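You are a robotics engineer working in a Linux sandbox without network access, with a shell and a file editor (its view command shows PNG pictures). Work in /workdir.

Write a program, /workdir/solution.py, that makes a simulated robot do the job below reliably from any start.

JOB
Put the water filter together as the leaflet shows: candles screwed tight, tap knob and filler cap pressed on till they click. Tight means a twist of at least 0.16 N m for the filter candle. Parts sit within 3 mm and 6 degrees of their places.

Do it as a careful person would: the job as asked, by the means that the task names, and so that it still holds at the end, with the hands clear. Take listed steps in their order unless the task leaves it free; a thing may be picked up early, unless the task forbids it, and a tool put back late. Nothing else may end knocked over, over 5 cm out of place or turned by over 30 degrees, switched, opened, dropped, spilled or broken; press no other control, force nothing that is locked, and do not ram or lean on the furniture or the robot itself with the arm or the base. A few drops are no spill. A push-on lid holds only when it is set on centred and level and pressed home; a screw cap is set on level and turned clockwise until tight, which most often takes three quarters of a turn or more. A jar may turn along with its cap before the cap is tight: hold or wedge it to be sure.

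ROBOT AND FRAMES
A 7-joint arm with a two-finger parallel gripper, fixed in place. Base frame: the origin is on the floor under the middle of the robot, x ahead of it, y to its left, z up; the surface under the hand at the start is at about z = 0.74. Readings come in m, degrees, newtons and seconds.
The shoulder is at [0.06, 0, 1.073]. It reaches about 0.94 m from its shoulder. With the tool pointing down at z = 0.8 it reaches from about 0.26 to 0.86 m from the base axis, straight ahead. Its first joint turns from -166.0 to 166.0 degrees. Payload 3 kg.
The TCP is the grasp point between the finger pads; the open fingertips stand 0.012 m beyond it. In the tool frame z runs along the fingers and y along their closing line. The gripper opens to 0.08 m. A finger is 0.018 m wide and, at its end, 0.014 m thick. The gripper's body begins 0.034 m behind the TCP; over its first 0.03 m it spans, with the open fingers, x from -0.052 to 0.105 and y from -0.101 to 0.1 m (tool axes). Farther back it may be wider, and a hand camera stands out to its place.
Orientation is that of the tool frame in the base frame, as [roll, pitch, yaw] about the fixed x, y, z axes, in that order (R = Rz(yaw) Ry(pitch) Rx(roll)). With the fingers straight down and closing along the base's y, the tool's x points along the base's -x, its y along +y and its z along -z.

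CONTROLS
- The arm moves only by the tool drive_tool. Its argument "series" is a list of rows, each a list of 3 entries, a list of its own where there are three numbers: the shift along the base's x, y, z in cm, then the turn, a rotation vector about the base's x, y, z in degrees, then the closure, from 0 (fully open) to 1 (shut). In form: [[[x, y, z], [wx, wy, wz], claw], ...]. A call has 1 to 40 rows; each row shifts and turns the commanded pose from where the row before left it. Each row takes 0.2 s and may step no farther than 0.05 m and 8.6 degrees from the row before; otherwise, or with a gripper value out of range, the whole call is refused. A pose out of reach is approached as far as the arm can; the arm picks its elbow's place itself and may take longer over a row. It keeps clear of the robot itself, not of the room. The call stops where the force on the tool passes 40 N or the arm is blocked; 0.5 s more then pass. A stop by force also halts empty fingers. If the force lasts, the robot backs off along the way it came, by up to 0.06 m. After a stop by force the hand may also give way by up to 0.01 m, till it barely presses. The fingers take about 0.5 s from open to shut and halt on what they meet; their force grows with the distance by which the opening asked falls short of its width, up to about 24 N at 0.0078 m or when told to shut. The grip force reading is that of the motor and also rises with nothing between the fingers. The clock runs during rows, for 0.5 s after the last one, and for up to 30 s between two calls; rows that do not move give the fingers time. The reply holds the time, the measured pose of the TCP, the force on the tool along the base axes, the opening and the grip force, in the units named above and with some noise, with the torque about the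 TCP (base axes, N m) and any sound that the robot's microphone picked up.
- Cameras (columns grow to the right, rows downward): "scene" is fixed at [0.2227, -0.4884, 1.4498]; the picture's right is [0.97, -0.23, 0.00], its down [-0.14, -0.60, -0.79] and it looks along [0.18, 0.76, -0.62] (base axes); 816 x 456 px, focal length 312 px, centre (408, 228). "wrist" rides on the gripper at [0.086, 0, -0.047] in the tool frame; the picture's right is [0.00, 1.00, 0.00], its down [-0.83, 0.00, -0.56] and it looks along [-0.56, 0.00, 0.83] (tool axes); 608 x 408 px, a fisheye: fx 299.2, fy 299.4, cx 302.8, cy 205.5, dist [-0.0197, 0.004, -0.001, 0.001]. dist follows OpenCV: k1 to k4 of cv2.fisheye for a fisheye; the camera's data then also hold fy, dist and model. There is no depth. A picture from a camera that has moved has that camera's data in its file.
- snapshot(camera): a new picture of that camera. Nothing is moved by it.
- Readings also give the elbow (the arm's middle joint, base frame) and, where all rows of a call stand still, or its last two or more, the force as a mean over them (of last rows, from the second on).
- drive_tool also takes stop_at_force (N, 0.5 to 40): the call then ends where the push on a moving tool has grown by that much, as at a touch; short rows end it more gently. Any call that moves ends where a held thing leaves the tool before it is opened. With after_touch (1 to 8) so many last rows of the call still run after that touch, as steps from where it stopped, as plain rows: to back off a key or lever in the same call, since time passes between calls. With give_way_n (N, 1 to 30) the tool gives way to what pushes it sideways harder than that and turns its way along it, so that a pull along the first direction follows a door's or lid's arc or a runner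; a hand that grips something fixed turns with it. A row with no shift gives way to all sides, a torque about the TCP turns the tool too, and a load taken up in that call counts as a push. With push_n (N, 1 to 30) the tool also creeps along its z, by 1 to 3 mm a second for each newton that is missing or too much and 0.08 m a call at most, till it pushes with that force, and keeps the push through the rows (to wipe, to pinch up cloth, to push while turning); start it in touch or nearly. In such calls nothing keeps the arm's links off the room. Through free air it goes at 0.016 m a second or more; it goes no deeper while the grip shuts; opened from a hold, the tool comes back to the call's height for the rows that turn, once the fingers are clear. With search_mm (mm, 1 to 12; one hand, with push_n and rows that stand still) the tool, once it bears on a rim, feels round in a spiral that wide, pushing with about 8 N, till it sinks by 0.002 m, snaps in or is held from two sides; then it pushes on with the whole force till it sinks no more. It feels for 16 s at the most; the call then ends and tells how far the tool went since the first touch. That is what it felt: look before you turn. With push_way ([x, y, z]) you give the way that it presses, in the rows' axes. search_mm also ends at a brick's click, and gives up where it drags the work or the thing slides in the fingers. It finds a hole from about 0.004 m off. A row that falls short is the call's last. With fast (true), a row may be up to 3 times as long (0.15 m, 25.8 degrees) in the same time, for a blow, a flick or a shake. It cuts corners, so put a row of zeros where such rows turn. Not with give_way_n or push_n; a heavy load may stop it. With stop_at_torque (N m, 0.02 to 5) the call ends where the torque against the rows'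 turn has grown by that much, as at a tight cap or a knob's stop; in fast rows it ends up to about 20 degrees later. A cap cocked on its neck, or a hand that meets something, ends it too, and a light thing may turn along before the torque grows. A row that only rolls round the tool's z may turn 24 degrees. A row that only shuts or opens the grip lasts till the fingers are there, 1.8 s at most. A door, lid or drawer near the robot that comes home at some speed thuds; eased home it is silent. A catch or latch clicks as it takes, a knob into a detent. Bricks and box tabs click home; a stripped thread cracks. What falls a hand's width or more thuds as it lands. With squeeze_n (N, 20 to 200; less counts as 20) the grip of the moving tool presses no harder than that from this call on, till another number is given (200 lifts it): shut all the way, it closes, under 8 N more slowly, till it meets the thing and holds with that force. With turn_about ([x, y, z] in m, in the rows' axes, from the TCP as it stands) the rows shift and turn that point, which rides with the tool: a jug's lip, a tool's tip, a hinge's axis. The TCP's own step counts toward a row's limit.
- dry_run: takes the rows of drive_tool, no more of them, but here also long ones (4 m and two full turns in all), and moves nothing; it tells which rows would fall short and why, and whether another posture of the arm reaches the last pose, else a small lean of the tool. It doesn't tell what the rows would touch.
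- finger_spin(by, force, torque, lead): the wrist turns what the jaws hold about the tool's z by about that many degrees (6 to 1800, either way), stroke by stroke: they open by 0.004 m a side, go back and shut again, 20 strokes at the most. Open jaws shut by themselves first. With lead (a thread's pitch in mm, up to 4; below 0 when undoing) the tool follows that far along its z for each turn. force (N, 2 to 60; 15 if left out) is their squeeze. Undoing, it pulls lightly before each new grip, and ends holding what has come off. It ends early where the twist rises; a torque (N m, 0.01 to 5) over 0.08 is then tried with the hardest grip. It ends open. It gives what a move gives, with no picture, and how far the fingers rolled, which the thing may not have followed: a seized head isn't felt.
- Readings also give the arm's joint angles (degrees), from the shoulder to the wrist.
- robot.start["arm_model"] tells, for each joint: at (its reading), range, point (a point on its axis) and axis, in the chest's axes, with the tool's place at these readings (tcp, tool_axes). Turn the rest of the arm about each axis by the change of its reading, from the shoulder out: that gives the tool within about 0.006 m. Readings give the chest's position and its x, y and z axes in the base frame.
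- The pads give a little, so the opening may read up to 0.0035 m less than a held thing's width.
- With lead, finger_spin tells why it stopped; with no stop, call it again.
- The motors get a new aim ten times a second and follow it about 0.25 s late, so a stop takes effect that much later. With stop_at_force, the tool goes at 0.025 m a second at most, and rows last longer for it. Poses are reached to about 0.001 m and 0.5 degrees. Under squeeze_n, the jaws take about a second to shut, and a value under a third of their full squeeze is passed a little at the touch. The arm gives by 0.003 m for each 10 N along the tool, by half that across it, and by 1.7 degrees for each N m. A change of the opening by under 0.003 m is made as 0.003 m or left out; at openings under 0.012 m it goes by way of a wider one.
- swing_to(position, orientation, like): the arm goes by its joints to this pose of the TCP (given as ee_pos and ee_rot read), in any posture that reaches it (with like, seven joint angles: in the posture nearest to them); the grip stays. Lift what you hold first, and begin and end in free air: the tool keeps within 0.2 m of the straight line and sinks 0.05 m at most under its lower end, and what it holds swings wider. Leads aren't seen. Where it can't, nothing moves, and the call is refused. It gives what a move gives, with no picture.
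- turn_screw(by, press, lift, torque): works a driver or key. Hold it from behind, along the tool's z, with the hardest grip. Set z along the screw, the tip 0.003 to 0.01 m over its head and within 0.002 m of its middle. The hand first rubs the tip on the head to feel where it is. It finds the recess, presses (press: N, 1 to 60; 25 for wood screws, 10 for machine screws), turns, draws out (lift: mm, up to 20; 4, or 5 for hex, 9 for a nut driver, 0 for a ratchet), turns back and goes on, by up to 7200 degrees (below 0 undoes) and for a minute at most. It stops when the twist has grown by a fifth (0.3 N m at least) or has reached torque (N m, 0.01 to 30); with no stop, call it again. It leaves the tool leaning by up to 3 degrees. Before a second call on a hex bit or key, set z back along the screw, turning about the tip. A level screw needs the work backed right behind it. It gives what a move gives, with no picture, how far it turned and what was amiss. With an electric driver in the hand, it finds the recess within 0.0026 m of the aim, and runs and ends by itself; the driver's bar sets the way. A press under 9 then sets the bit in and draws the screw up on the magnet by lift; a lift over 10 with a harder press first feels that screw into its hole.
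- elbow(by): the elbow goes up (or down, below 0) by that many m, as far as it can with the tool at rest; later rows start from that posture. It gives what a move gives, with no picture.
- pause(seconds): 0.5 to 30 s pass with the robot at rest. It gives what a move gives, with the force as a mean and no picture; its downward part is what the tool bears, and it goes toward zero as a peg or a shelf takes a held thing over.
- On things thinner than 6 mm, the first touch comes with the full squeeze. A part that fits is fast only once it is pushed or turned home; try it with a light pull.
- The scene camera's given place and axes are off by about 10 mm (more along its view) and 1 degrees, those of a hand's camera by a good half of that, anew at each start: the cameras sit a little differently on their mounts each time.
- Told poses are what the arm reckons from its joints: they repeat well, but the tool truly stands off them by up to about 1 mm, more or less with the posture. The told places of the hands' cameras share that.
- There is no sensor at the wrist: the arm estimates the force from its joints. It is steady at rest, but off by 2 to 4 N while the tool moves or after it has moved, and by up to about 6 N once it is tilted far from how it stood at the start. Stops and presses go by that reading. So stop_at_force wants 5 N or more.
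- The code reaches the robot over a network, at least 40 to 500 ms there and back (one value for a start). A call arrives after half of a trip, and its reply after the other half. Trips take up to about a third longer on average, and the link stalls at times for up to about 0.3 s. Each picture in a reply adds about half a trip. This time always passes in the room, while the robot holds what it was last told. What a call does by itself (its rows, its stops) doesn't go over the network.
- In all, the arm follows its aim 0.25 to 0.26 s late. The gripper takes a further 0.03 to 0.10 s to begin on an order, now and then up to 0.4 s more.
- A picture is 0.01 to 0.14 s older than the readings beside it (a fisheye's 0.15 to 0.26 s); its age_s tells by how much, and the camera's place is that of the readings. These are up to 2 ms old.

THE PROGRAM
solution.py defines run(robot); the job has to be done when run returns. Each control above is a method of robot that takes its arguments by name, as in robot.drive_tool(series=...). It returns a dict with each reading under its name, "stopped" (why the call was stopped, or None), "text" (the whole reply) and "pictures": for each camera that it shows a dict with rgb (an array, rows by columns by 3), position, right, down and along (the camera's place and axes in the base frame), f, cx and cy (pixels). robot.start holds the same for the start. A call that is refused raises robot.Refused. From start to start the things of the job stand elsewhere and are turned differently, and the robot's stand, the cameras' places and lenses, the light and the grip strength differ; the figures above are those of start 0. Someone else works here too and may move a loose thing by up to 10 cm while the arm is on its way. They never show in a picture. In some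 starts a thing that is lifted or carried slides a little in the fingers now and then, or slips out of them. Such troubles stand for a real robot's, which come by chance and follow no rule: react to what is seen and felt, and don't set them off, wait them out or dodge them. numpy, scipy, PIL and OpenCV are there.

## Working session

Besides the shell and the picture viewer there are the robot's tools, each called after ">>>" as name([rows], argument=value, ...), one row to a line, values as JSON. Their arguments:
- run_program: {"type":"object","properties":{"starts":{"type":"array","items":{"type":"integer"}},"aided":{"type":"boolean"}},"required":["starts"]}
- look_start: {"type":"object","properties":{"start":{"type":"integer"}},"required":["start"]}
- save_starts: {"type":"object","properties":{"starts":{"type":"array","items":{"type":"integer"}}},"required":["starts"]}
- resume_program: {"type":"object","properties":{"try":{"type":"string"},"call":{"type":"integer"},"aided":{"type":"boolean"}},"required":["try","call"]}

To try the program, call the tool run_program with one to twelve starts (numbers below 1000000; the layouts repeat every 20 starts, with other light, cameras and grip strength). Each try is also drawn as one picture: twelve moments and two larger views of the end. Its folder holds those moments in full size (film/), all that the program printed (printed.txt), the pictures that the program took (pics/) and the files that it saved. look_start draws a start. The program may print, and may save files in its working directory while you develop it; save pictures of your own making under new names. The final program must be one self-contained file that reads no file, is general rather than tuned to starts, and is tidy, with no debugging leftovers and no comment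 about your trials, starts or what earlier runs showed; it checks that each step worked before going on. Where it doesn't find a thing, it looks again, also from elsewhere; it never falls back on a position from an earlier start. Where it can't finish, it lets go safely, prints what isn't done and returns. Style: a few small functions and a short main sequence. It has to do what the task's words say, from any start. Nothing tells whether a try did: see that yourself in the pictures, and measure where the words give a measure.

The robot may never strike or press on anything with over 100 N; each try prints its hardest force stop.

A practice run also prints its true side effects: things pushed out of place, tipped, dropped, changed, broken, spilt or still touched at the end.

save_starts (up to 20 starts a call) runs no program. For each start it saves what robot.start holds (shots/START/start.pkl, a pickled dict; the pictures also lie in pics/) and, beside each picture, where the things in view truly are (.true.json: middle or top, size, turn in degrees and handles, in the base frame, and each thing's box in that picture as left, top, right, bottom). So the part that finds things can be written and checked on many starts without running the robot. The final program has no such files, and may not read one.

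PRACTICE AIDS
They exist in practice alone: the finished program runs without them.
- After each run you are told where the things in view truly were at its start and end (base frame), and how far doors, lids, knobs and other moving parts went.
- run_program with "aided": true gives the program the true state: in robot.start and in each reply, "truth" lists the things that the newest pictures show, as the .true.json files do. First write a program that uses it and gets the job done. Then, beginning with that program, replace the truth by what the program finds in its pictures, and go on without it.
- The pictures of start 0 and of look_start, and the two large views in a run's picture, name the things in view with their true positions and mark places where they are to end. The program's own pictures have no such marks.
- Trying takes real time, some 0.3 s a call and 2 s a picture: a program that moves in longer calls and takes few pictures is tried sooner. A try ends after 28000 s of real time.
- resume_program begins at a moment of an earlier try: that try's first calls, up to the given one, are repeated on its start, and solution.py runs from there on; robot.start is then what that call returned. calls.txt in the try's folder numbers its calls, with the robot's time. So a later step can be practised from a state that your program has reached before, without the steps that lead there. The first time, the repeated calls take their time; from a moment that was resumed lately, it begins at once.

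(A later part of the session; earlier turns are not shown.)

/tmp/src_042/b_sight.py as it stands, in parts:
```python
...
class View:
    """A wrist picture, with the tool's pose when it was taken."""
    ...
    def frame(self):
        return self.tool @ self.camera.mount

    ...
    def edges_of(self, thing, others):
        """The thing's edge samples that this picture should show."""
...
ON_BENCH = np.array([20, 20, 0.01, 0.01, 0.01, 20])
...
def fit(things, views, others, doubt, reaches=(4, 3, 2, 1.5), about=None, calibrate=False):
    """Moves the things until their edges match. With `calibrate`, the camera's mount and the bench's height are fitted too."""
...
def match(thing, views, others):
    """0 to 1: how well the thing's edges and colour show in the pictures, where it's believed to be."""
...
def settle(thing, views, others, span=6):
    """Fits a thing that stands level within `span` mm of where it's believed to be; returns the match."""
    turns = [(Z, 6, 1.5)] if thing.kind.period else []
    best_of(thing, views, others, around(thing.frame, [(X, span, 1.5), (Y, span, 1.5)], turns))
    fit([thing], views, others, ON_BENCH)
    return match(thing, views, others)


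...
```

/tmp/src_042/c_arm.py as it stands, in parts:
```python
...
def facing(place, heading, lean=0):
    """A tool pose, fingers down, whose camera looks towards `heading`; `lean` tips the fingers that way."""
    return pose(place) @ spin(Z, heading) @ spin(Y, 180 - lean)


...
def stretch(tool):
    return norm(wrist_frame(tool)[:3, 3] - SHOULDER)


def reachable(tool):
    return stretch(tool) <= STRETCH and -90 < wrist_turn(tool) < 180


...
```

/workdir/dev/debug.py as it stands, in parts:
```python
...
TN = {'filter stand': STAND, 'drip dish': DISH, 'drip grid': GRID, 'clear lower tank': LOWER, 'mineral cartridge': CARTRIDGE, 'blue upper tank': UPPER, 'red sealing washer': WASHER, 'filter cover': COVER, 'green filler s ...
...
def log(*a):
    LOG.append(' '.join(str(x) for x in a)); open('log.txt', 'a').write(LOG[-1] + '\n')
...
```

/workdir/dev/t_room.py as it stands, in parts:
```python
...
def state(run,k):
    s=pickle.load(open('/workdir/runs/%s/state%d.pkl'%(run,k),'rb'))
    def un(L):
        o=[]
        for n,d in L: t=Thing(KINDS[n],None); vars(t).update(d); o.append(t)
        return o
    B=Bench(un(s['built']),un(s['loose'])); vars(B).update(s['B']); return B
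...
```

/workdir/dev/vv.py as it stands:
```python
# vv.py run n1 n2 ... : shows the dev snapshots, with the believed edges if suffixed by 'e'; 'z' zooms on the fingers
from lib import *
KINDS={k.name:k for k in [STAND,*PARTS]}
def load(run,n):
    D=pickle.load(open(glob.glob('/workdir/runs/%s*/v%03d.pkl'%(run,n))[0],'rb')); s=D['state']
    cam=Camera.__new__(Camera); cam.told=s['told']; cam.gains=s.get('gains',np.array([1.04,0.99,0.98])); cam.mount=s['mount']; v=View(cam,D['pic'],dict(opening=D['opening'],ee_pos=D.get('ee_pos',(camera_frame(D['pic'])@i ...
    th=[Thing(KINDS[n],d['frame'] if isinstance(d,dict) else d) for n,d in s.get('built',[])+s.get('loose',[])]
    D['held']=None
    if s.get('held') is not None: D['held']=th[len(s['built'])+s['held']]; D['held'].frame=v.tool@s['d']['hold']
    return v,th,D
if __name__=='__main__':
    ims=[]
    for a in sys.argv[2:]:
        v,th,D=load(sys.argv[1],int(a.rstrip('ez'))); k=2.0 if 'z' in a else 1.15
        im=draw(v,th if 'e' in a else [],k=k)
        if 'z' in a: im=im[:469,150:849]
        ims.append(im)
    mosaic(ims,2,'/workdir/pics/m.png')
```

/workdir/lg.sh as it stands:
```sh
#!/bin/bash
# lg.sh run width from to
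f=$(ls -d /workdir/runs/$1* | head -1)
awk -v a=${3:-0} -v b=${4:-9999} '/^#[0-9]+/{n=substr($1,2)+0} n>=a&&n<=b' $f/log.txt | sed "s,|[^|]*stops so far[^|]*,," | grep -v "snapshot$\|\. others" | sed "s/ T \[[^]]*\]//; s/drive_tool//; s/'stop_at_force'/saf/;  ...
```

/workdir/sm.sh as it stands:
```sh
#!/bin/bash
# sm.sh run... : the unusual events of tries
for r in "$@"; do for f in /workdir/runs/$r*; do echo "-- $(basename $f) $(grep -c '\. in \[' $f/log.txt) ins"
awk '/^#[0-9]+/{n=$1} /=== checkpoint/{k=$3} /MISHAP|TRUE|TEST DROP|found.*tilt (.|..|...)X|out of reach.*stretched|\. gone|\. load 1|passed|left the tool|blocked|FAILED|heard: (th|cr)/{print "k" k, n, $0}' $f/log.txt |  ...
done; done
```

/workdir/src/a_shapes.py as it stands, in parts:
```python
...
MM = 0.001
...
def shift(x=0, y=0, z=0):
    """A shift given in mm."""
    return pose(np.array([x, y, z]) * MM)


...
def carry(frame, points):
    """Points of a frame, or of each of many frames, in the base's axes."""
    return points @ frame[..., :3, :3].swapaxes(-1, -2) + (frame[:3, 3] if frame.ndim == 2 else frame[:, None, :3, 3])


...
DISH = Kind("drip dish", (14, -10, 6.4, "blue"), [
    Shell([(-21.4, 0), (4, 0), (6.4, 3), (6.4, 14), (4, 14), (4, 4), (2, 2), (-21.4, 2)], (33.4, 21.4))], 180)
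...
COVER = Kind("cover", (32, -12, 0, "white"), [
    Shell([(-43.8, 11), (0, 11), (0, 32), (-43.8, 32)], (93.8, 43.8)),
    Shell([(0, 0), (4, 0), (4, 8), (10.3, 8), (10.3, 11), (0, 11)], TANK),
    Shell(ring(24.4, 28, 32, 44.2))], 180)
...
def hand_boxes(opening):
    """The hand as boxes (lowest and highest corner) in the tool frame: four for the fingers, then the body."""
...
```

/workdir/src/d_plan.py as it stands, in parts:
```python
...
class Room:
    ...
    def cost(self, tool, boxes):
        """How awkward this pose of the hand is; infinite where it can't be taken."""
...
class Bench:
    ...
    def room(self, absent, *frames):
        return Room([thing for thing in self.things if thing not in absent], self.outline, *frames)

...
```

```bash
cd /workdir; W=150 N=8 ./sm.sh 045; grep -n "checkpoint" runs/045_start1019/log.txt | tail -3; cd dev; python3 t_room.py 045_start1019:12
```

```text
-- 045_start1000 15 ins
k5 #143 . load 1 2.4 px 0.41 tank m0.72 S [-241.5 88.2 46.6] H [-1.1 -46.4 62.2] err [-0.9 0. 0.2] tilt 18
k11 #271 . MISHAP candle m0.00 S [373.2 -76.3 0.] H [0.3 0.7 73.6] err [-37.5 91. -0.6] tilt 0
k11 #300 . load 1 1.6 px 0.60 cover m0.70 S [278.6 62.3 29.7] H [4.8 0.2 46.1] err [-0.5 -0.2 0.3] tilt 0
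-- 045_start1008 15 ins
k0 #29 . load 1 2.1 px 0.23 dish m0.66 S [-106.7 -210.7 29.4] H [-7. 38.6 21.6] err [0.6 0.1 -0.4] tilt 0
k5 #153 . load 1 2.5 px 0.30 tank m0.73 S [-233.4 83.7 40.4] H [6.5 -46.1 62.1] err [-1.3 0.3 0.7] tilt 12
k6 #175 . load 1 0.6 px 0.21 washer m0.67 S [-60. -1.5 226.3] H [-1. 0. 16.9] err [-0.6 0.9 -0.5] tilt 1
k6 #178 . load 1 0.6 px 0.27 washer m0.64 S [-60.4 -0.6 200.6] H [-1. 0. 16.9] err [-0.1 0.8 -0.2] tilt 2
-- 045_start1012 15 ins
k5 #143 . load 1 2.1 px 0.72 tank m0.82 S [-273.5 113.5 46.8] H [-0.1 -46.3 62.2] err [-0.4 -0.6 -1.1] tilt 18
k7 #177 . load 1 4.6 px 0.15 washer m0.71 S [249.1 -138.8 31.8] H [0.8 -0. 14.3] err [0.1 -0.5 -0.2] tilt 1
k9 #214 #214 {} t503 p [0.1875, 0.6458, 0.8418] F [-0.6, 2.1, -2.0] o0.0 stopped in row 5: the held thing left the tool; the commanded pose is now the
k9 #215 . MISHAP candle m0.00 S [-284.8 -180.2 30.3] H [-0.1 -0.1 72.5] err [-0.7 -0.1 29.3] tilt 0
k9 #231 . TRUE SLIDE filter candle [0.2 0. 3.7] tilt 0 at [0.475 0.614 0.997]
k9 #231 . load 1 7.2 px 0.15 candle m0.69 S [-58.9 1. 220.2] H [-0.5 0.3 76.3] err [0. 0.1 -0.8] tilt 0
k13 #325 . TRUE SLIDE green filler sieve [-0.5 0.5 4.8] tilt 2 at [0.514 0.572 1.062]
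k13 #325 . load 1 12.3 px 0.57 sieve m0.78 S [-0.9 -1.1 307.] H [-0.2 -0.5 39.7] err [0.4 -0.5 -0.5] tilt 2
-- 045_start1013 15 ins
k5 #136 . load 1 1.5 px 0.29 tank m0.70 S [-226.6 122.1 46.6] H [-0. -46. 63.] err [-0.5 -0.1 -0.8] tilt 18
k5 #137 #137 {} t275 p [0.3953, 0.7757, 0.9411] F [-0.2, 0.0, -0.8] o0.0 stopped in row 5: the held thing left the tool; the commanded pose is now the
k5 #138 . TRUE SLIDE blue upper tank [11.7 123. 122.4] tilt 0 at [0.384 0.748 0.778]
k5 #138 . MISHAP tank m0.00 S [-226.1 121.9 156.] H [0. -46. 63.] err [49.6 62.4 153.6] tilt 0
-- 045_start1014 15 ins
k10 #251 . TRUE SLIDE filter candle [0.6 0.5 4.1] tilt 0 at [0.516 0.572 0.971]
k10 #251 . load 1 7.7 px 0.17 candle m0.70 S [-0.1 0.1 194.] H [1.1 0.7 77.7] err [0.3 0.5 -0.9] tilt 0
k12 #303 #303 {} t934 p [0.764, 0.3695, 0.9672] F [-0.2, 1.5, -1.7] o0.0 heard: thud|stopped in row 5: the held thing left the tool; the commanded pos
k12 #304 . TRUE SLIDE filter cover [17.5 -1.4 179.1] tilt 0 at [0.769 0.378 0.762]
k12 #304 . MISHAP cover m0.00 S [317.8 33.9 180.2] H [4.9 0.1 47.8] err [-4.4 -7. 179.3] tilt 0
k12 #318 #318 {} t974 p [0.7674, 0.3757, 0.8152] F [0.6, 0.6, 1.5] o0.8 |stopped in row 6: the held thing left the tool; the commanded pose is now the
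k12 #319 . load 1 12.6 px 0.16 cover m0.25 S [314.3 44.6 33.8] H [-0. -0.2 42.8] err [-2.4 0.6 32.8] tilt 0
k12 #321 . TRUE SLIDE filter cover [117.4 -296.5 239.1] tilt 0 at [0.771 0.378 0.762]
-- 045_start1015 15 ins
k5 #147 . load 1 4.0 px 0.19 tank m0.75 S [-295.5 107.3 52.6] H [-0.2 -46.1 63.2] err [0.1 -0.6 -0.3] tilt 24
k11 #272 . TRUE SLIDE filter candle [-1.1 0.3 4.5] tilt 1 at [0.557 0.532 0.995]
k11 #272 . load 1 10.0 px 0.41 candle m0.64 S [58.3 0.9 217.9] H [0.2 0.5 78.] err [0.3 -0.4 -0.6] tilt 1
k14 #324 . MISHAP cap m0.00 S [261.4 -211.9 0.] H [0.1 -0.3 103.4] err [-31.5 59.7 0.] tilt 0
-- 045_start1016 16 ins
k4 #125 #125 {} t256 p [0.2546, 0.5582, 0.8428] F [-0.6, 0.2, 1.3] o0.0 |stopped in row 6: the held thing left the tool; the commanded pose is now the
k4 #126 . MISHAP cartridge m0.00 S [-174.2 -194.3 30.2] H [-0.2 -0. 72.9] err [-0.5 0.2 30.4] tilt 0
k5 #198 . load 1 2.3 px 0.49 tank m0.80 S [-322.9 80.8 45.8] H [-0.2 -46.1 63.] err [-1. -0.1 -0.3] tilt 18
k6 #218 . load 1 0.8 px 0.28 washer m0.62 S [-62.3 2.8 225.3] H [-1. 0. 16.4] err [-0. 1.4 -1.] tilt 1
k7 #238 . load 1 0.5 px 0.15 washer m0.62 S [-2.3 2.6 224.7] H [-1.1 -0. 16.3] err [-0.8 0.9 -0.6] tilt 1
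-- 045_start1017 15 ins
k5 #128 . MISHAP candle m0.00 S [157.5 -45.8 0.] H [9.1 -0.3 72.8] err [57.8 10.3 0.3] tilt 0
k5 #155 #155 {} t329 p [0.5376, 0.4178, 0.8441] F [-0.8, 0.9, -1.9] o0.0 stopped in row 5: the held thing left the tool; the commanded pose is now the
k5 #156 . MISHAP candle m0.00 S [124.6 -92.8 30.6] H [8.3 0.1 72.8] err [1.2 0.4 30.9] tilt 0
k5 #184 . load 1 1.7 px 0.76 tank m0.82 S [-260.5 72. 41.5] H [-0. -46.3 61.9] err [-0.1 0.5 0.9] tilt 12
k7 #223 . load 1 0.8 px 0.29 washer m0.70 S [-2.6 -0.5 224.9] H [-0.1 0. 17.3] err [0.6 0.3 0.2] tilt 1
k7 #226 . load 1 0.7 px 0.29 washer m0.75 S [-0.7 0. 200.2] H [-0.2 0. 17.3] err [0.3 0.4 0.5] tilt 1
-- 045_start1018 15 ins
k8 #184 #184 {} t371 p [0.6446, 0.3486, 0.9512] F [0.1, -0.1, -0.1] o0.0 stopped in row 5: the held thing left the tool; the commanded pose is now the
k8 #185 . TRUE SLIDE filter candle [0.8 67.6 158.3] tilt 91 at [0.58 0.366 0.759]
k8 #188 . MISHAP candle m0.00 S [249.5 -65.5 139.7] H [-0.1 -0.6 122.8] err [64.8 -16.9 156.] tilt 91
k8 #202 . load 1 4.7 px 0.09 candle m0.34 S [221.9 -80.9 47.7] H [-39.3 0. 4.] err [-1.2 -0. 0.3] tilt 90
k8 #204 . TRUE SLIDE filter candle [-0.7 -1. 2.] tilt 96 at [0.248 0.543 0.796]
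k8 #229 . load 1 10.8 px 0.13 candle m0.36 S [-198.1 -170. 41.2] H [-31.4 0. 35.1] err [2.1 11.7 -5.9] tilt 90
k8 #231 . load 1 5.5 px 0.10 candle m0.42 S [-274.7 -82.7 51.1] H [-26.7 -0.1 28.5] err [1.6 -0.3 -6.5] tilt 17
k8 #235 #235 {} t492 p [0.2627, 0.706, 0.9289] F [1.1, -0.1, 0.4] o80.1 |stopped in row 11: the arm was blocked; the commanded pose is now the measure
-- 045_start1019 13 ins
k2 #72 . MISHAP cover m0.00 S [193.7 152.6 0.] H [14.1 -0.8 47.9] err [8. 2.7 -1.6] tilt 0
k2 #91 . MISHAP cover m0.00 S [189.5 150.2 0.] H [19.1 0.1 44.6] err [0.3 0.9 -1.6] tilt 0
k2 #106 . MISHAP cover m0.00 S [193.2 159.8 -0.] H [17.7 -0.2 45.2] err [6.7 3.1 -1.6] tilt 0
k2 #133 #133 {} t314 p [0.6229, 0.3979, 0.841] F [0.8, 0.6, -2.5] o0.0 |stopped in row 6: the held thing left the tool; the commanded pose is now the 
k2 #134 . MISHAP candle m0.00 S [199.5 -46.8 29.3] H [0.1 0. 73.4] err [-1.1 0.7 27.6] tilt 0
k2 #164 . TRUE SLIDE filter candle [0.4 -1.1 4.7] tilt 0 at [0.375 0.665 0.813]
k2 #164 . load 1 8.9 px 0.15 candle m0.67 S [-165.3 -34.5 36.] H [0.3 0.7 79.] err [-1. -0.4 -1.7] tilt 0
k5 #263 . load 1 2.2 px 0.61 tank m0.78 S [-302.1 92.3 47.9] H [0.4 -46.3 61.8] err [-0.6 0. -1.6] tilt 18
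-- 045_start1020 15 ins
k5 #138 . load 1 1.3 px 0.58 tank m0.72 S [-240.4 88.8 46.8] H [-0.6 -46.4 62.5] err [0. 0.7 1.] tilt 18
k11 #256 . MISHAP candle m0.00 S [373.1 -76.2 0.] H [-0.6 1.2 148.8] err [11.4 -65.5 0.1] tilt 0
-- 045_start1028 15 ins
k6 #163 . load 1 5.2 px 0.13 washer m0.52 S [192.3 -149.5 32.2] H [-0.3 0. 15.5] err [-0.5 -0.4 0.] tilt 3
k10 #248 . load 1 1.0 px 0.21 candle m0.62 S [-0.1 -0.7 199.1] H [0.2 0.8 72.6] err [-0. -0.1 0.9] tilt 1
k11 #272 . load 1 0.9 px 0.06 candle m0.55 S [60.7 0.7 223.9] H [0.2 1.1 71.8] err [-0.2 0.1 0.7] tilt 1
k12 #294 . MISHAP cover m0.00 S [299.1 48.5 0.] H [4.1 -0.4 46.9] err [83.1 15. -0.1] tilt 0
k12 #308 . load 1 2.0 px 0.10 cover m0.59 S [250.1 -22.3 31.1] H [4.5 0.7 46.2] err [-0.4 -0.3 -0.] tilt 0
537:=== checkpoint 10 call 359 cpu 89
573:=== checkpoint 11 call 384 cpu 91
608:=== checkpoint 12 call 408 cpu 92
045_start1019:12
   cover [192. 152.  -0.] aside False tilt 0 to seat 20.0 spot [-300. -195.    0.] cost 20.0 stretch 0.806
  -> filler cap 0 [360. -60.   0.]
```

View /workdir/runs/045_start1016/film.png

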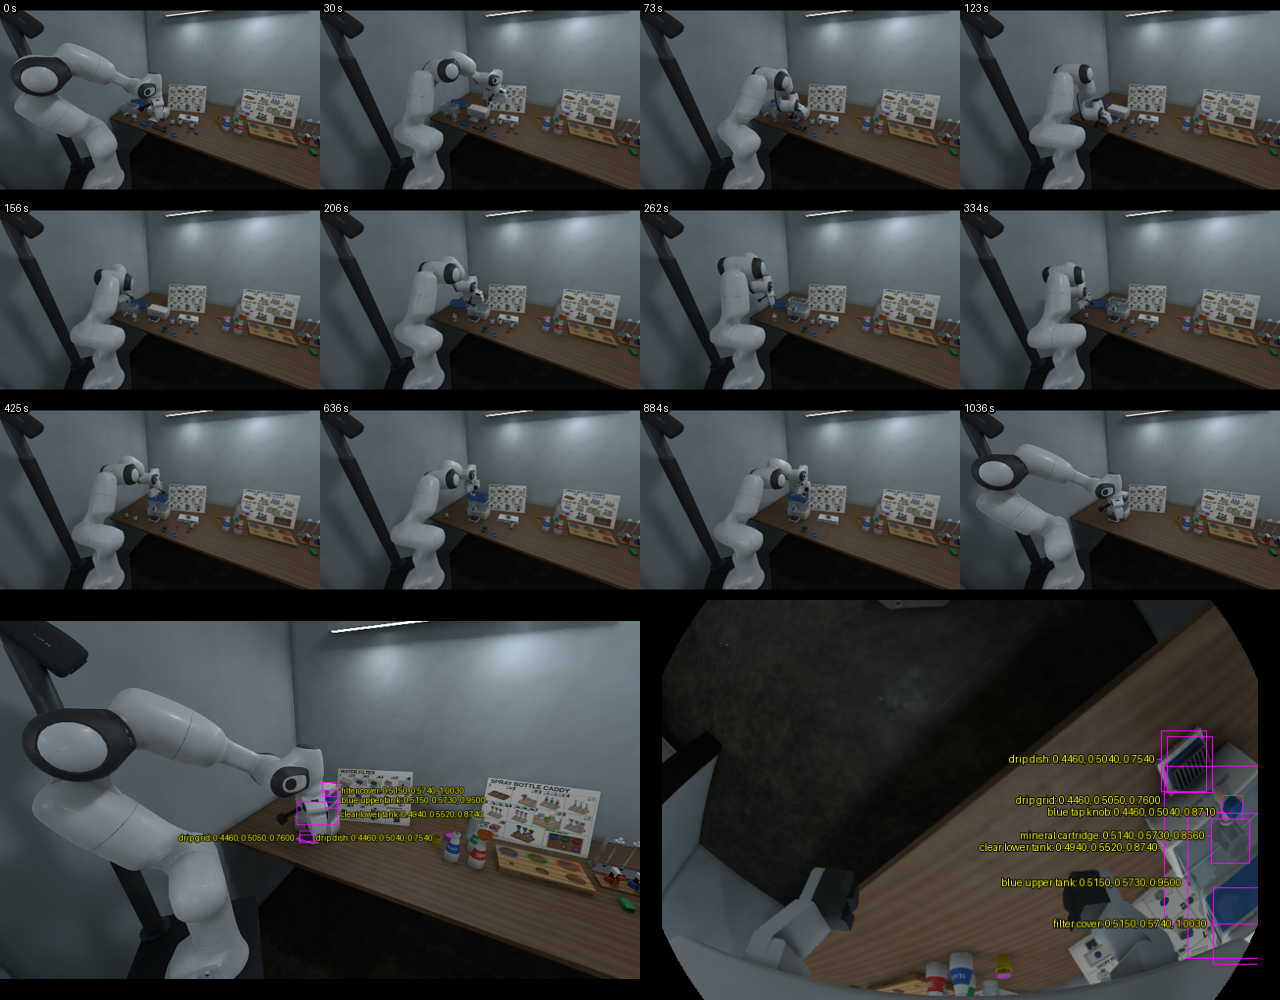

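```bash
cd /workdir; ./lg.sh 045_start1019 220 60 122 | cut -c1-210; cd dev; python3 vv.py 045_start1019 $(ls ../runs/045_start1019/v06*.pkl ../runs/045_start1019/v07[0-2].pkl| sed 's/.*v0*//; s/.pkl/e/' | tail -4)
```

```text
#60 {} t130 p [0.4375, 0.4946, 0.7749] F [-0.2, -0.4, -1.5] o77.4 
#61 {} t132 p [0.4374, 0.4945, 0.8247] F [-0.3, 0.1, -2.9] o77.4 
 . seated [-0.3 -1. 0.9] 0.1 grid m0.80 S [0.1 -96.3 11.4] up [0. 0.1] yaw -1.4 H [3.3 0.7 76.] err [0.1 -0.3 -0.7] tilt 0
#63 {} t133 p [0.4374, 0.4945, 0.8246] F [-0.4, 0.1, -2.8] o77.4 
=== checkpoint 2 call 63 cpu 21
#64 {} t141 p [0.7416, 0.5305, 0.8655] F [-0.4, -1.2, -0.8] o77.4 
 . confirm rival 0.89 cover m0.88 S [188.9 140.8 0.] up [0. -0.] yaw 5.4 H [60.2 2.5 112.4] err [0.2 0.7 -1.6] tilt 0
#66 {saf: 6} t147 p [0.7441, 0.5346, 0.7861] F [-0.7, -1.5, 3.3] o77.8 
#67 {saf: 6} t149 p [0.7423, 0.5346, 0.7863] F [0.2, -0.7, -1.9] o77.4  8: FORCE
 . confirm rival 0.63 cover m0.71 S [192.2 147.4 0.] up [0. -0.] yaw 5.6 H [13.6 -1.8 48.1] err [7.2 2. -1.6] tilt 0
#69 {saf: 6} t151 p [0.7462, 0.5352, 0.7863] F [0.0, -1.3, 1.1] o77.4  4: FORCE
 . confirm rival 0.68 cover m0.74 S [192.9 149.6 0.] up [0. -0.] yaw 5.7 H [14.8 -0.6 47.3] err [7.2 2.1 -1.6] tilt 0
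#71 {saf: 6} t154 p [0.7481, 0.5365, 0.7864] F [1.4, -1.3, 1.5] o77.4  4: FORCE
 . confirm rival 0.73 cover m0.73 S [193.7 152.6 0.] up [0. 0.] yaw 5.6 H [14.1 -0.8 47.9] err [8. 2.7 -1.6] tilt 0
 . MISHAP cover m0.00 S [193.7 152.6 0.] up [0. 0.] yaw 5.6 H [14.1 -0.8 47.9] err [8. 2.7 -1.6] tilt 0
#73 {} t156 p [0.7474, 0.5362, 0.8344] F [0.4, -0.3, -1.9] o77.4 
#74 {} t162 p [0.6797, 0.4997, 0.9303] F [0.2, 0.8, -1.0] o77.4 
#76 {} t166 p [0.6937, 0.4784, 0.9301] F [-0.9, 0.2, -1.1] o77.4 
#78 {} t171 p [0.6991, 0.4746, 0.9301] F [-0.6, 1.2, -0.7] o77.4 
 . found cover cover m0.86 S [189.9 144.1 -0.] up [0. -0.] yaw 5.9 H [23.2 -80.6 191.5] err [-0.7 -0.7 -1.6] tilt 0
#80 {} t184 p [0.7474, 0.5339, 0.8652] F [-0.6, 0.2, -1.9] o77.4 
 . confirm rival 0.87 cover m0.87 S [189.4 144.8 -0.] up [0. -0.] yaw 5.7 H [60.6 1.7 111.7] err [-0.6 0.1 -1.6] tilt 0
#82 {saf: 6} t189 p [0.7477, 0.5354, 0.7863] F [0.7, -0.6, 2.1] o77.4 
#83 {saf: 6} t192 p [0.747, 0.5362, 0.7861] F [-0.1, -1.5, 4.7] o77.4 
#84 {saf: 6} t194 p [0.7471, 0.5369, 0.7863] F [0.7, -0.1, -0.6] o77.4  9: FORCE
 . confirm rival 0.43 cover m0.62 S [189.2 146.9 0.] up [0. 0.] yaw 5.7 H [19.2 0. 44.6] err [-0.3 0.8 -1.6] tilt 0
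 . joint cover m0.47 S [189.2 146.8 0.] up [0. 0.] yaw 5.7 H [19.3 0. 44.5] err [-0.4 0.7 -1.6] tilt 0
#86 {saf: 6} t197 p [0.7479, 0.5377, 0.7862] F [-0.2, -0.1, 2.4] o77.4 
#87 {saf: 6} t199 p [0.7482, 0.5381, 0.7863] F [0.4, 0.4, -1.3] o77.4 | 10: FORCE
 . confirm rival 0.44 cover m0.65 S [189.3 148.8 0.] up [0. 0.] yaw 5.6 H [18.9 -0.2 44.8] err [0.1 0. -1.6] tilt 0
#89 {saf: 6} t202 p [0.7498, 0.5392, 0.7863] F [0.1, -0.2, 2.0] o77.4 
#90 {saf: 6} t204 p [0.7498, 0.5391, 0.7863] F [-1.1, -0.9, -0.6] o77.4  9: FORCE
 . confirm rival 0.49 cover m0.65 S [189.5 150.2 0.] up [0. 0.] yaw 5.6 H [19.1 0.1 44.6] err [0.3 0.9 -1.6] tilt 0
 . MISHAP cover m0.00 S [189.5 150.2 0.] up [0. 0.] yaw 5.6 H [19.1 0.1 44.6] err [0.3 0.9 -1.6] tilt 0
#92 {} t207 p [0.7499, 0.5395, 0.8361] F [-1.0, -0.2, -2.3] o77.4 
#93 {} t212 p [0.6781, 0.5012, 0.9295] F [1.6, 1.8, -1.6] o77.4 
#95 {} t217 p [0.6942, 0.4812, 0.9296] F [-1.8, 0.8, -0.5] o77.4 
#97 {} t221 p [0.6969, 0.4758, 0.9298] F [-0.5, 0.5, -1.4] o77.4 
 . found cover cover m0.86 S [190. 149.1 -0.] up [-0. -0.] yaw 5.7 H [30.2 -84.9 190.8] err [-0.1 -0.2 -1.6] tilt 0
#99 {} t235 p [0.7513, 0.537, 0.8653] F [-1.0, 0.0, -1.4] o77.4 
 . confirm rival 0.88 cover m0.88 S [189.5 149.7 -0.] up [0. 0.] yaw 5.5 H [61.7 1.9 111.3] err [-0. 0.6 -1.6] tilt 0
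#101 {saf: 6} t241 p [0.7496, 0.5387, 0.7865] F [-0.6, -0.2, -0.3] o77.4 | 22: FORCE
 . confirm rival 0.51 cover m0.61 S [188.4 158.6 -0.] up [-0. 0.] yaw 5.6 H [12.1 2.1 49.3] err [4.4 6.7 -1.6] tilt 0
#103 {saf: 6} t243 p [0.7515, 0.5409, 0.7864] F [-1.1, 0.1, -1.5] o77.4  3: FORCE
 . confirm rival 0.48 cover m0.63 S [192.6 159.1 -0.] up [-0. 0.] yaw 5.6 H [13.8 -2.5 48.1] err [7.8 4. -1.6] tilt 0
#105 {saf: 6} t245 p [0.7577, 0.5423, 0.786] F [-1.4, -0.3, -0.7] o77.4  5: FORCE
 . confirm rival 0.39 cover m0.66 S [193.2 159.8 -0.] up [-0. 0.] yaw 6.0 H [17.7 -0.2 45.2] err [6.7 3.1 -1.6] tilt 0
 . MISHAP cover m0.00 S [193.2 159.8 -0.] up [-0. 0.] yaw 6.0 H [17.7 -0.2 45.2] err [6.7 3.1 -1.6] tilt 0
#107 {} t248 p [0.7572, 0.5428, 0.8362] F [0.6, -0.1, -0.6] o77.4 
#108 {} t254 p [0.6775, 0.5006, 0.9301] F [0.2, 0.4, -1.3] o77.4 
#110 {} t258 p [0.6927, 0.4812, 0.9299] F [0.3, 1.8, -0.4] o77.4 
#112 {} t263 p [0.6959, 0.4758, 0.9302] F [-0.6, 0.6, -1.5] o77.4 
 . found cover cover m0.86 S [191.2 152. -0.] up [0. -0.] yaw 6.1 H [31.6 -86.7 191.8] err [-0.2 -1. -1.6] tilt 0
#114 {} t276 p [0.7295, 0.3818, 0.8861] F [0.3, 1.0, -0.4] o44.5 
 . confirm rival 0.74 candle m0.74 S [285.6 18.6 -0.] up [0. 0.] yaw -0.1 H [-0.9 0. 147.8] err [0.1 -0.1 -1.7] tilt 0
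#116 {saf: 6} t281 p [0.7302, 0.3835, 0.8112] F [-0.4, 2.2, -0.5] o44.5 
 . confirm rival 0.67 candle m0.67 S [285.6 18.8 0.] up [0. 0.] yaw -0.1 H [0.3 -0.7 72.9] err [0.3 0.1 -1.7] tilt 0
 . joint candle m0.70 S [285.6 18.7 0.] up [0. 0.] yaw -0.1 H [0.4 -0.7 72.9] err [0.2 0. -1.7] tilt 0
#118 {} t283 p [0.7302, 0.3834, 0.8112] F [-0.4, 1.8, -0.3] o23.0 
#119 {} t285 p [0.7299, 0.3832, 0.841] F [-0.7, 1.0, -2.8] o23.0 
 . load 0 0.3 px 0.00 candle m0.68 S [285. 18.2 29.8] up [0.2 0.3] yaw -0.0 H [0.6 -0.1 72.9] err [-0.4 0.1 -1.9] tilt 0
#121 {} t291 p [0.3337, 0.4129, 0.8506] F [-0.1, 0.3, -1.3] o23.0 
 . load 0 0.1 px 0.00 candle m0.69 S [-16.2 -240.8 39.4] up [0.4 0.1] yaw 70.0 H [0.5 0.1 72.8] err [-0.5 -0.1 -1.2] tilt 1
```

View /workdir/pics/m.png

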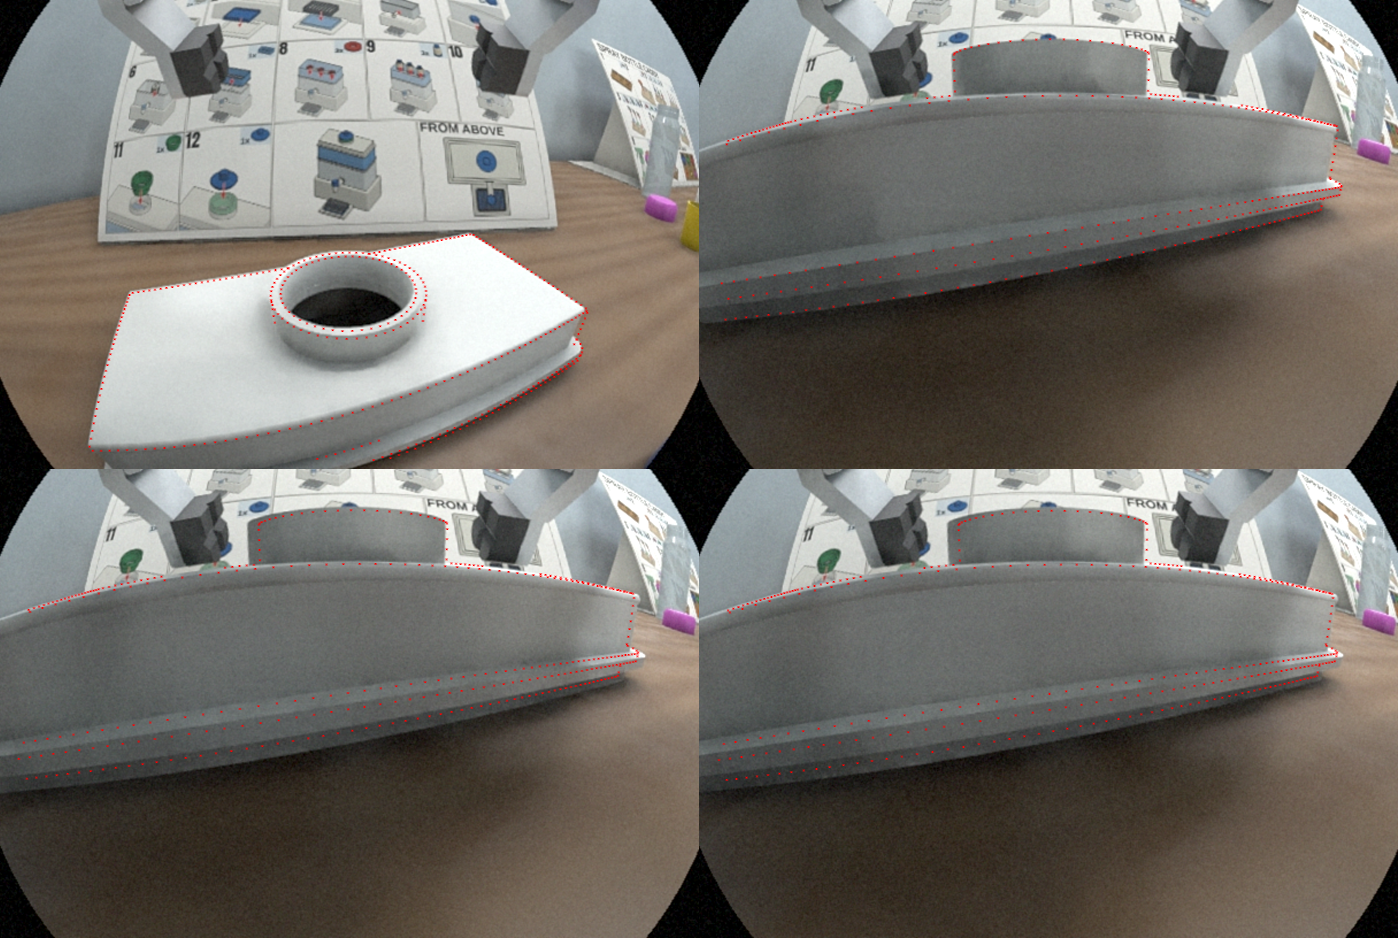

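```bash
cd /workdir/dev; cat > t_conf.py <<'E'
import re,glob,sys,numpy as np,collections
R=collections.defaultdict(list)
for f in sorted(sum([glob.glob('/workdir/runs/%s*/log.txt'%a) for a in sys.argv[1:]],[])):
    n=0
    for l in open(f):
        if l[0]=='#': n=int(l.split()[0][1:])
        m=re.match(r'\s+\. (confirm rival \S+|joint) (\w+) m(\S+) S \[(.*?)\].* H \[(.*?)\] err \[(.*?)\]',l)
        if m:
            H=np.array(m[5].split(),float); e=np.array(m[6].split(),float)
            near=H[2]<{'cover':70,'candle':95,'cartridge':95,'tank':100}.get(m[2],55)
            R[m[2],'joint' if m[1]=='joint' else 'near' if near else 'above'].append((np.hypot(*e[:2]),f.split('/')[-2],n,H.round(0)))
for k,v in sorted(R.items()):
    e=np.array([x[0] for x in v]); print(k,len(e),'med %.1f p90 %.1f max %.1f'%(np.median(e),np.percentile(e,90),e.max()),[(x[1][:3]+x[1][9:],x[2],round(float(x[0]),1)) for x in sorted(v,key=lambda x:-x[0])[:4] if x[0]>2.8])
E
python3 t_conf.py 030 039 045
```

```text
('candle', 'above') 171 med 0.7 p90 1.3 max 73.7 [('0451020', 256, 73.7), ('0451018', 188, 61.0)]
('candle', 'joint') 140 med 0.7 p90 1.3 max 1.8 []
('candle', 'near') 155 med 0.8 p90 1.6 max 99.5 [('0451000', 271, 99.5), ('0451018', 415, 64.4), ('0451017', 128, 52.4), ('0451018', 224, 12.0)]
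('cap', 'above') 34 med 0.7 p90 1.2 max 58.3 [('0451015', 324, 58.3)]
('cap', 'joint') 31 med 0.7 p90 1.2 max 1.6 []
('cap', 'near') 31 med 0.7 p90 1.2 max 1.8 []
('cartridge', 'above') 40 med 0.6 p90 1.2 max 94.6 [('03064', 107, 94.6)]
('cartridge', 'joint') 39 med 0.7 p90 1.1 max 1.5 []
('cartridge', 'near') 43 med 0.7 p90 1.1 max 97.3 [('03068', 107, 97.3)]
('cover', 'above') 42 med 0.7 p90 1.2 max 2.3 []
('cover', 'joint') 35 med 0.8 p90 1.4 max 2.3 []
('cover', 'near') 45 med 1.1 p90 7.8 max 95.2 [('03981', 325, 95.2), ('0451028', 294, 86.8), ('0451019', 104, 8.8), ('0451019', 72, 8.4)]
('dish', 'above') 59 med 0.8 p90 1.4 max 3.6 [('03975', 166, 3.6), ('03975', 56, 3.1), ('03972', 21, 3.0)]
('dish', 'joint') 75 med 0.9 p90 2.2 max 4.7 [('03975', 58, 4.7), ('03975', 60, 3.5), ('03978', 328, 3.1), ('03975', 125, 3.0)]
('dish', 'near') 101 med 1.2 p90 3.4 max 102.7 [('03062', 25, 102.7), ('03058', 26, 56.4), ('03970', 25, 23.8), ('03975', 58, 4.7)]
('grid', 'above') 41 med 0.6 p90 1.3 max 1.9 []
('grid', 'joint') 37 med 0.6 p90 1.2 max 1.9 []
('grid', 'near') 38 med 0.9 p90 1.7 max 72.8 [('03065', 43, 72.8)]
('knob', 'above') 33 med 0.7 p90 1.5 max 2.1 []
('knob', 'joint') 33 med 1.0 p90 1.4 max 1.9 []
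('knob', 'near') 33 med 1.0 p90 1.6 max 2.0 []
('sieve', 'above') 37 med 0.6 p90 1.1 max 1.5 []
('sieve', 'joint') 33 med 0.8 p90 1.1 max 1.6 []
('sieve', 'near') 33 med 0.8 p90 1.1 max 1.6 []
('tank', 'above') 69 med 0.7 p90 1.2 max 2.0 []
('tank', 'joint') 69 med 0.7 p90 1.2 max 1.7 []
('tank', 'near') 69 med 0.7 p90 1.3 max 1.8 []
('washer', 'above') 112 med 0.7 p90 1.1 max 2.1 []
('washer', 'joint') 104 med 0.7 p90 1.2 max 2.0 []
('washer', 'near') 105 med 0.8 p90 1.4 max 63.6 [('03977', 204, 63.6)]
```

```bash
cd /workdir/dev; cat > t_near.py <<'E'
from vv import *
np.set_printoptions(suppress=True,linewidth=200,precision=1)
def E(t,D):
    c=[q for q in D['truth'] if TN.get(q['name']) is t.kind]; q=min(c,key=lambda q:norm(q['centre']-t.middle)); return (t.middle-q['centre'])/MM
for run,kind,pairs in (('045_start1019',COVER,((65,68),(65,70),(81,85),(100,102))),('039_start75',DISH,((56,58),(56,60))),):
    for a,b in pairs:
        va,tha,Da=load(run,a); vb,th,D=load(run,b); vb.camera=va.camera; t=next(t for t in th if t.kind is kind); f0=t.frame; oth=[o for o in th if o is not t]
        print(run,a,b,'before',E(t,D),'m %.2f'%match(t,[vb],oth))
        for name,doubt in (('bench',ON_BENCH),('z1',np.array([20,20,1,.01,.01,20])),('z1 tilt',np.array([20,20,1,.5,.5,20])),('firm',np.array([1,1,1,.3,.3,1]))):
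            t.frame=f0; fit([t],[vb],oth,doubt); s='%s %.2f'%(E(t,D),match(t,[vb],oth))
            t.frame=f0; fit([t],[va,vb],oth,doubt,(3,2,1.5)); print('   ',name,s,'joint',E(t,D),'%.2f %.2f'%(match(t,[va],oth),match(t,[vb],oth)))
E
python3 t_near.py; grep -h "mount" ../runs/045*/log.txt ../runs/039_start75/log.txt
```

```text
045_start1019 65 68 before [ 0.2 -0.3 -1.6] m 0.59
    bench [-0.4 -0.  -1.6] 0.65 joint [ 0.2 -0.3 -1.6] 0.89 0.61
    z1 [-0.6 -0.2 -1.4] 0.67 joint [ 0.1 -0.4 -1.5] 0.89 0.63
    z1 tilt [-0.4 -0.  -1.6] 0.65 joint [ 0.1 -0.4 -1.5] 0.89 0.63
    firm [-0.4 -0.1 -1.5] 0.68 joint [ 0.1 -0.4 -1.5] 0.89 0.63
045_start1019 65 70 before [ 5.2  1.  -1.6] m 0.31
    bench [ 7.3  2.1 -1.6] 0.74 joint [ 5.7  1.6 -1.6] 0.23 0.47
    z1 [ 6.8  1.9 -1.4] 0.76 joint [ 5.1  1.5 -1.3] 0.23 0.51
    z1 tilt [ 7.4  1.9 -2.2] 0.78 joint [ 5.2  1.5 -1.3] 0.23 0.50
    firm [ 6.9  2.  -1.8] 0.70 joint [ 5.3  1.5 -1.3] 0.24 0.50
045_start1019 81 85 before [-1.6 -0.9 -1.6] m 0.46
    bench [-2.1 -0.  -1.6] 0.48 joint [-1.5 -0.8 -1.6] 0.85 0.46
    z1 [-1.8  0.1 -1.8] 0.45 joint [-1.6 -0.9 -1.5] 0.87 0.46
    z1 tilt [-2.1 -0.1 -2.1] 0.59 joint [-1.6 -0.9 -1.5] 0.87 0.46
    firm [-1.3 -0.6 -2. ] 0.55 joint [-1.6 -0.9 -1.5] 0.87 0.45
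045_start1019 100 102 before [-1.  -0.4 -1.6] m 0.41
    bench [-0.2 -0.1 -1.6] 0.63 joint [-0.9 -0.4 -1.6] 0.88 0.46
    z1 [-0.4 -0.3 -1.4] 0.68 joint [-1.  -0.4 -1.4] 0.87 0.55
    z1 tilt [-0.6 -0.4 -1.6] 0.73 joint [-1.  -0.5 -1.5] 0.84 0.71
    firm [-0.6 -0.4 -1.5] 0.72 joint [-1.  -0.5 -1.5] 0.84 0.70
039_start75 56 58 before [-3.   0.8 -9.1] m 0.29
    bench [-4.1  0.4 -9.1] 0.45 joint [-3.4  1.  -9.1] 0.53 0.34
    z1 [-3.9  0.6 -9.2] 0.44 joint [-3.3  1.  -9.3] 0.52 0.37
    z1 tilt [-4.   0.6 -9.2] 0.44 joint [-3.3  1.  -9.2] 0.52 0.37
    firm [-3.8  0.7 -9.2] 0.42 joint [-3.3  1.  -9.3] 0.52 0.37
039_start75 56 60 before [-4.7  0.5 -9.1] m 0.40
    bench [-4.9  0.4 -9.1] 0.40 joint [-4.7  0.4 -9.1] 0.42 0.40
    z1 [-5.2  0.  -8.8] 0.39 joint [-4.6  0.4 -9.1] 0.44 0.39
    z1 tilt [-5.   0.2 -8.8] 0.37 joint [-4.6  0.4 -9.1] 0.43 0.39
    firm [-4.8  0.5 -9. ] 0.38 joint [-4.7  0.4 -9.2] 0.42 0.39
mount [-0.11 -5.24  6.29] [-0.23  0.23  0.03] z 0.7394
mount [-2.83  6.25  5.17] [-0.27 -0.53 -0.09] z 0.7401
mount [-3.87 -1.18 12.59] [ 0.39  0.69 -0.05] z 0.7390
mount [-2.19 -4.48 14.3 ] [-0.49  0.2  -0.41] z 0.7393
mount [ 1.04 -6.5  -5.38] [0.38 0.36 0.18] z 0.7390
mount [-2.79 -7.17  5.19] [-0.24  0.06 -0.08] z 0.7394
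mount [ 0.26  7.11 -4.52] [-0.21 -0.54 -0.19] z 0.7397
mount [  0.06   2.72 -12.21] [-0.53  0.01 -0.14] z 0.7403
mount [-2.54 -3.56 -4.91] [0.08 0.27 0.61] z 0.7383
mount [ 0.08 -9.21  5.29] [0.11 0.1  0.39] z 0.7383
mount [ 2.79 -2.24  1.18] [ 0.6  -0.1  -0.05] z 0.7401
mount [0.31 5.76 4.9 ] [-0.12 -0.32 -0.03] z 0.7398
mount [4.97 7.9  8.75] [-0.3   0.54 -0.21] z 0.7389
```

```bash
cd /workdir/dev; cat > t_near.py <<'E'
from vv import *
np.set_printoptions(suppress=True,linewidth=200,precision=1)
def E(t,D):
    c=[q for q in D['truth'] if TN.get(q['name']) is t.kind]; q=min(c,key=lambda q:norm(q['centre']-t.middle)); return (t.middle-q['centre'])/MM
S0=View.shows
for run,kind,pairs in (('045_start1019',COVER,((65,68),(65,70),(65,72),(81,85),(81,88),(100,102),(100,104))),):
    for a,b in pairs:
        vb,th,D=load(run,b); t=next(t for t in th if t.kind is kind); f0=t.frame; oth=[o for o in th if o is not t]; s=''
        for near in 0,0.05,0.06,0.07:
            View.shows=lambda self,p: S0(self,p)&(norm(p-self.frame[:3,3],axis=1)>near)
            t.frame=f0; m=settle(t,[vb],oth); s+=' | %s %.2f n%d'%(E(t,D)[:2],m,len(vb.edges_of(t,oth)))
        t.frame=f0; print(b,'before',E(t,D)[:2],carry(inv(t.frame),vb.frame[:3,3])/MM,s)
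E
python3 t_near.py; grep -h -A12 "checkpoint 2 " ../runs/039_start59/log.txt | cut -c1-170
```

```text
68 before [ 0.2 -0.3] [-36.2 -97.   33.3]  | [7.2 2. ] 0.71 n351 | [7.2 2. ] 0.71 n351 | [-0.4 -0.1] 0.69 n272 | [-0.4 -0. ] 0.69 n225
70 before [5.2 1. ] [ -36.9 -100.5   33.1]  | [7.2 2.1] 0.74 n345 | [7.2 2.1] 0.74 n345 | [ 9.7 -0. ] 0.71 n319 | [-0.3 -0. ] 0.70 n221
72 before [5.2 1.1] [ -37.4 -100.3   33.3]  | [8.  2.7] 0.73 n349 | [8.  2.7] 0.73 n349 | [11.1  0.2] 0.70 n326 | [0.2 0.6] 0.67 n222
85 before [-1.6 -0.9] [ -18.4 -100.5   32.9]  | [-0.3  0.8] 0.62 n349 | [-0.3  0.8] 0.62 n349 | [-0.3  0.8] 0.63 n315 | [-0.3  0.8] 0.64 n255
88 before [-1.4 -1.3] [ -18.2 -100.9   33.1]  | [0.1 0. ] 0.65 n351 | [0.1 0. ] 0.65 n351 | [ 0.1 -0. ] 0.66 n318 | [0.1 0. ] 0.68 n259
102 before [-1.  -0.4] [ -18.5 -102.3   32.9]  | [4.4 6.7] 0.61 n363 | [4.4 6.7] 0.61 n363 | [-0.2 -0.2] 0.66 n319 | [-0.2 -0.1] 0.71 n258
104 before [4.4 6.7] [ -18.3 -108.4   32.8]  | [7.8 4. ] 0.63 n366 | [7.8 4. ] 0.63 n366 | [7.8 4. ] 0.63 n366 | [6.1 5.5] 0.66 n300
=== checkpoint 2 call 55 cpu 20
#56 drive_tool {} rows 14 t127 p [0.7428, 0.5351, 0.8662] F [-0.3, -0.7, -0.2] T [0.13, -0.22, 0.21] o77.8 q [39 63 -2 61 -6 25 13] 
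#57 snapshot
   . confirm rival 0.90 cover m0.89 S [188.9 140.4   0. ] up [ 0. -0.] yaw 5.6 H [ 62.   -0.8 110.7] err [-0.9  0.7 -0.4] tilt 0
#58 drive_tool {'stop_at_force': 6} rows 22 t132 p [0.7426, 0.5356, 0.7868] F [-0.6, -0.3, 2.9] T [0.14, -0.14, 0.1] o77.8 q [40 74 -2 52 -6 22 14] 
#59 drive_tool {'stop_at_force': 6} rows 10 t135 p [0.7431, 0.5348, 0.7869] F [-0.6, -0.2, 3.5] T [0.13, -0.25, 0.16] o77.5 q [39 74 -2 52 -6 22 14] 
#60 drive_tool {'stop_at_force': 6} rows 10 t137 p [0.743, 0.535, 0.787] F [0.5, -0.2, 0.7] T [0.1, -0.29, 0.12] o77.8 q [39 74 -2 52 -6 22 14] |stopped in row 10: FORCE
#61 snapshot
   . confirm rival 0.34 cover m0.65 S [188.5 141.5   0. ] up [ 0. -0.] yaw 5.5 H [19.6  0.4 43.8] err [-0.4  0.8 -0.4] tilt 0
   . joint cover m0.54 S [188.7 141.4   0. ] up [ 0. -0.] yaw 5.5 H [19.6  0.2 43.8] err [-0.3  0.6 -0.4] tilt 0
#62 drive_tool {} rows 3 t139 p [0.7429, 0.535, 0.7871] F [0.4, -0.4, -0.4] T [-0.01, -0.31, 0.08] o55.9 q [39 74 -2 52 -6 22 14] 
#63 drive_tool {} rows 6 t141 p [0.743, 0.5351, 0.8168] F [0.3, -0.6, -1.1] T [0.14, -0.05, 0.01] o55.9 q [39 70 -2 57 -6 22 14] 
#64 snapshot
```

```bash
cd /workdir/dev; cat > t_x.py <<'E'
from t_room import *
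np.set_printoptions(precision=3)
B=state('045_start1019',2); t=next(t for t in B.loose if t.kind is COVER); here=B.room([t],t.frame)
for lean in 24,28,32,36,40:
  for c in 0,10:
    r=[]
    for h in range(0,360,10):
        tool=t.frame@facing(np.array([0,0,36.5])*MM,h,lean)@shift(x=-c*np.sin(np.radians(lean)),z=-12)
        if reachable(tool): r.append((h,round(stretch(tool),3),round(here.cost(tool,hand_boxes(0.076)),1)))
    print(lean,c,[(a,float(b),float(c)) for a,b,c in r])
E
python3 t_x.py
```

```text
24 0 []
24 10 []
28 0 [(60, 0.71, 1.5), (70, 0.707, 0.6), (80, 0.707, 0.7), (90, 0.708, 1.8)]
28 10 [(70, 0.711, 0.5), (80, 0.71, 0.5)]
32 0 [(50, 0.708, inf), (60, 0.703, 1.6), (70, 0.7, 0.8), (80, 0.7, 0.9), (90, 0.701, inf), (100, 0.705, inf)]
32 10 [(60, 0.706, 1.3), (70, 0.704, 0.7), (80, 0.703, 0.7), (90, 0.705, 1.9), (100, 0.709, inf)]
36 0 [(40, 0.711, inf), (50, 0.703, inf), (60, 0.697, inf), (70, 0.694, 3.8), (80, 0.694, 1.6), (90, 0.696, inf), (100, 0.7, inf), (110, 0.707, inf)]
36 10 [(50, 0.706, inf), (60, 0.701, inf), (70, 0.698, 1.9), (80, 0.698, 0.9), (90, 0.699, inf), (100, 0.703, inf), (110, 0.71, 3.1)]
40 0 [(40, 0.706, inf), (50, 0.698, inf), (60, 0.693, inf), (70, 0.69, inf), (80, 0.69, inf), (90, 0.691, inf), (100, 0.695, inf), (110, 0.702, inf)]
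40 10 [(40, 0.709, inf), (50, 0.701, inf), (60, 0.696, inf), (70, 0.694, inf), (80, 0.693, 3.0), (90, 0.695, inf), (100, 0.698, inf), (110, 0.705, 4.4)]
```

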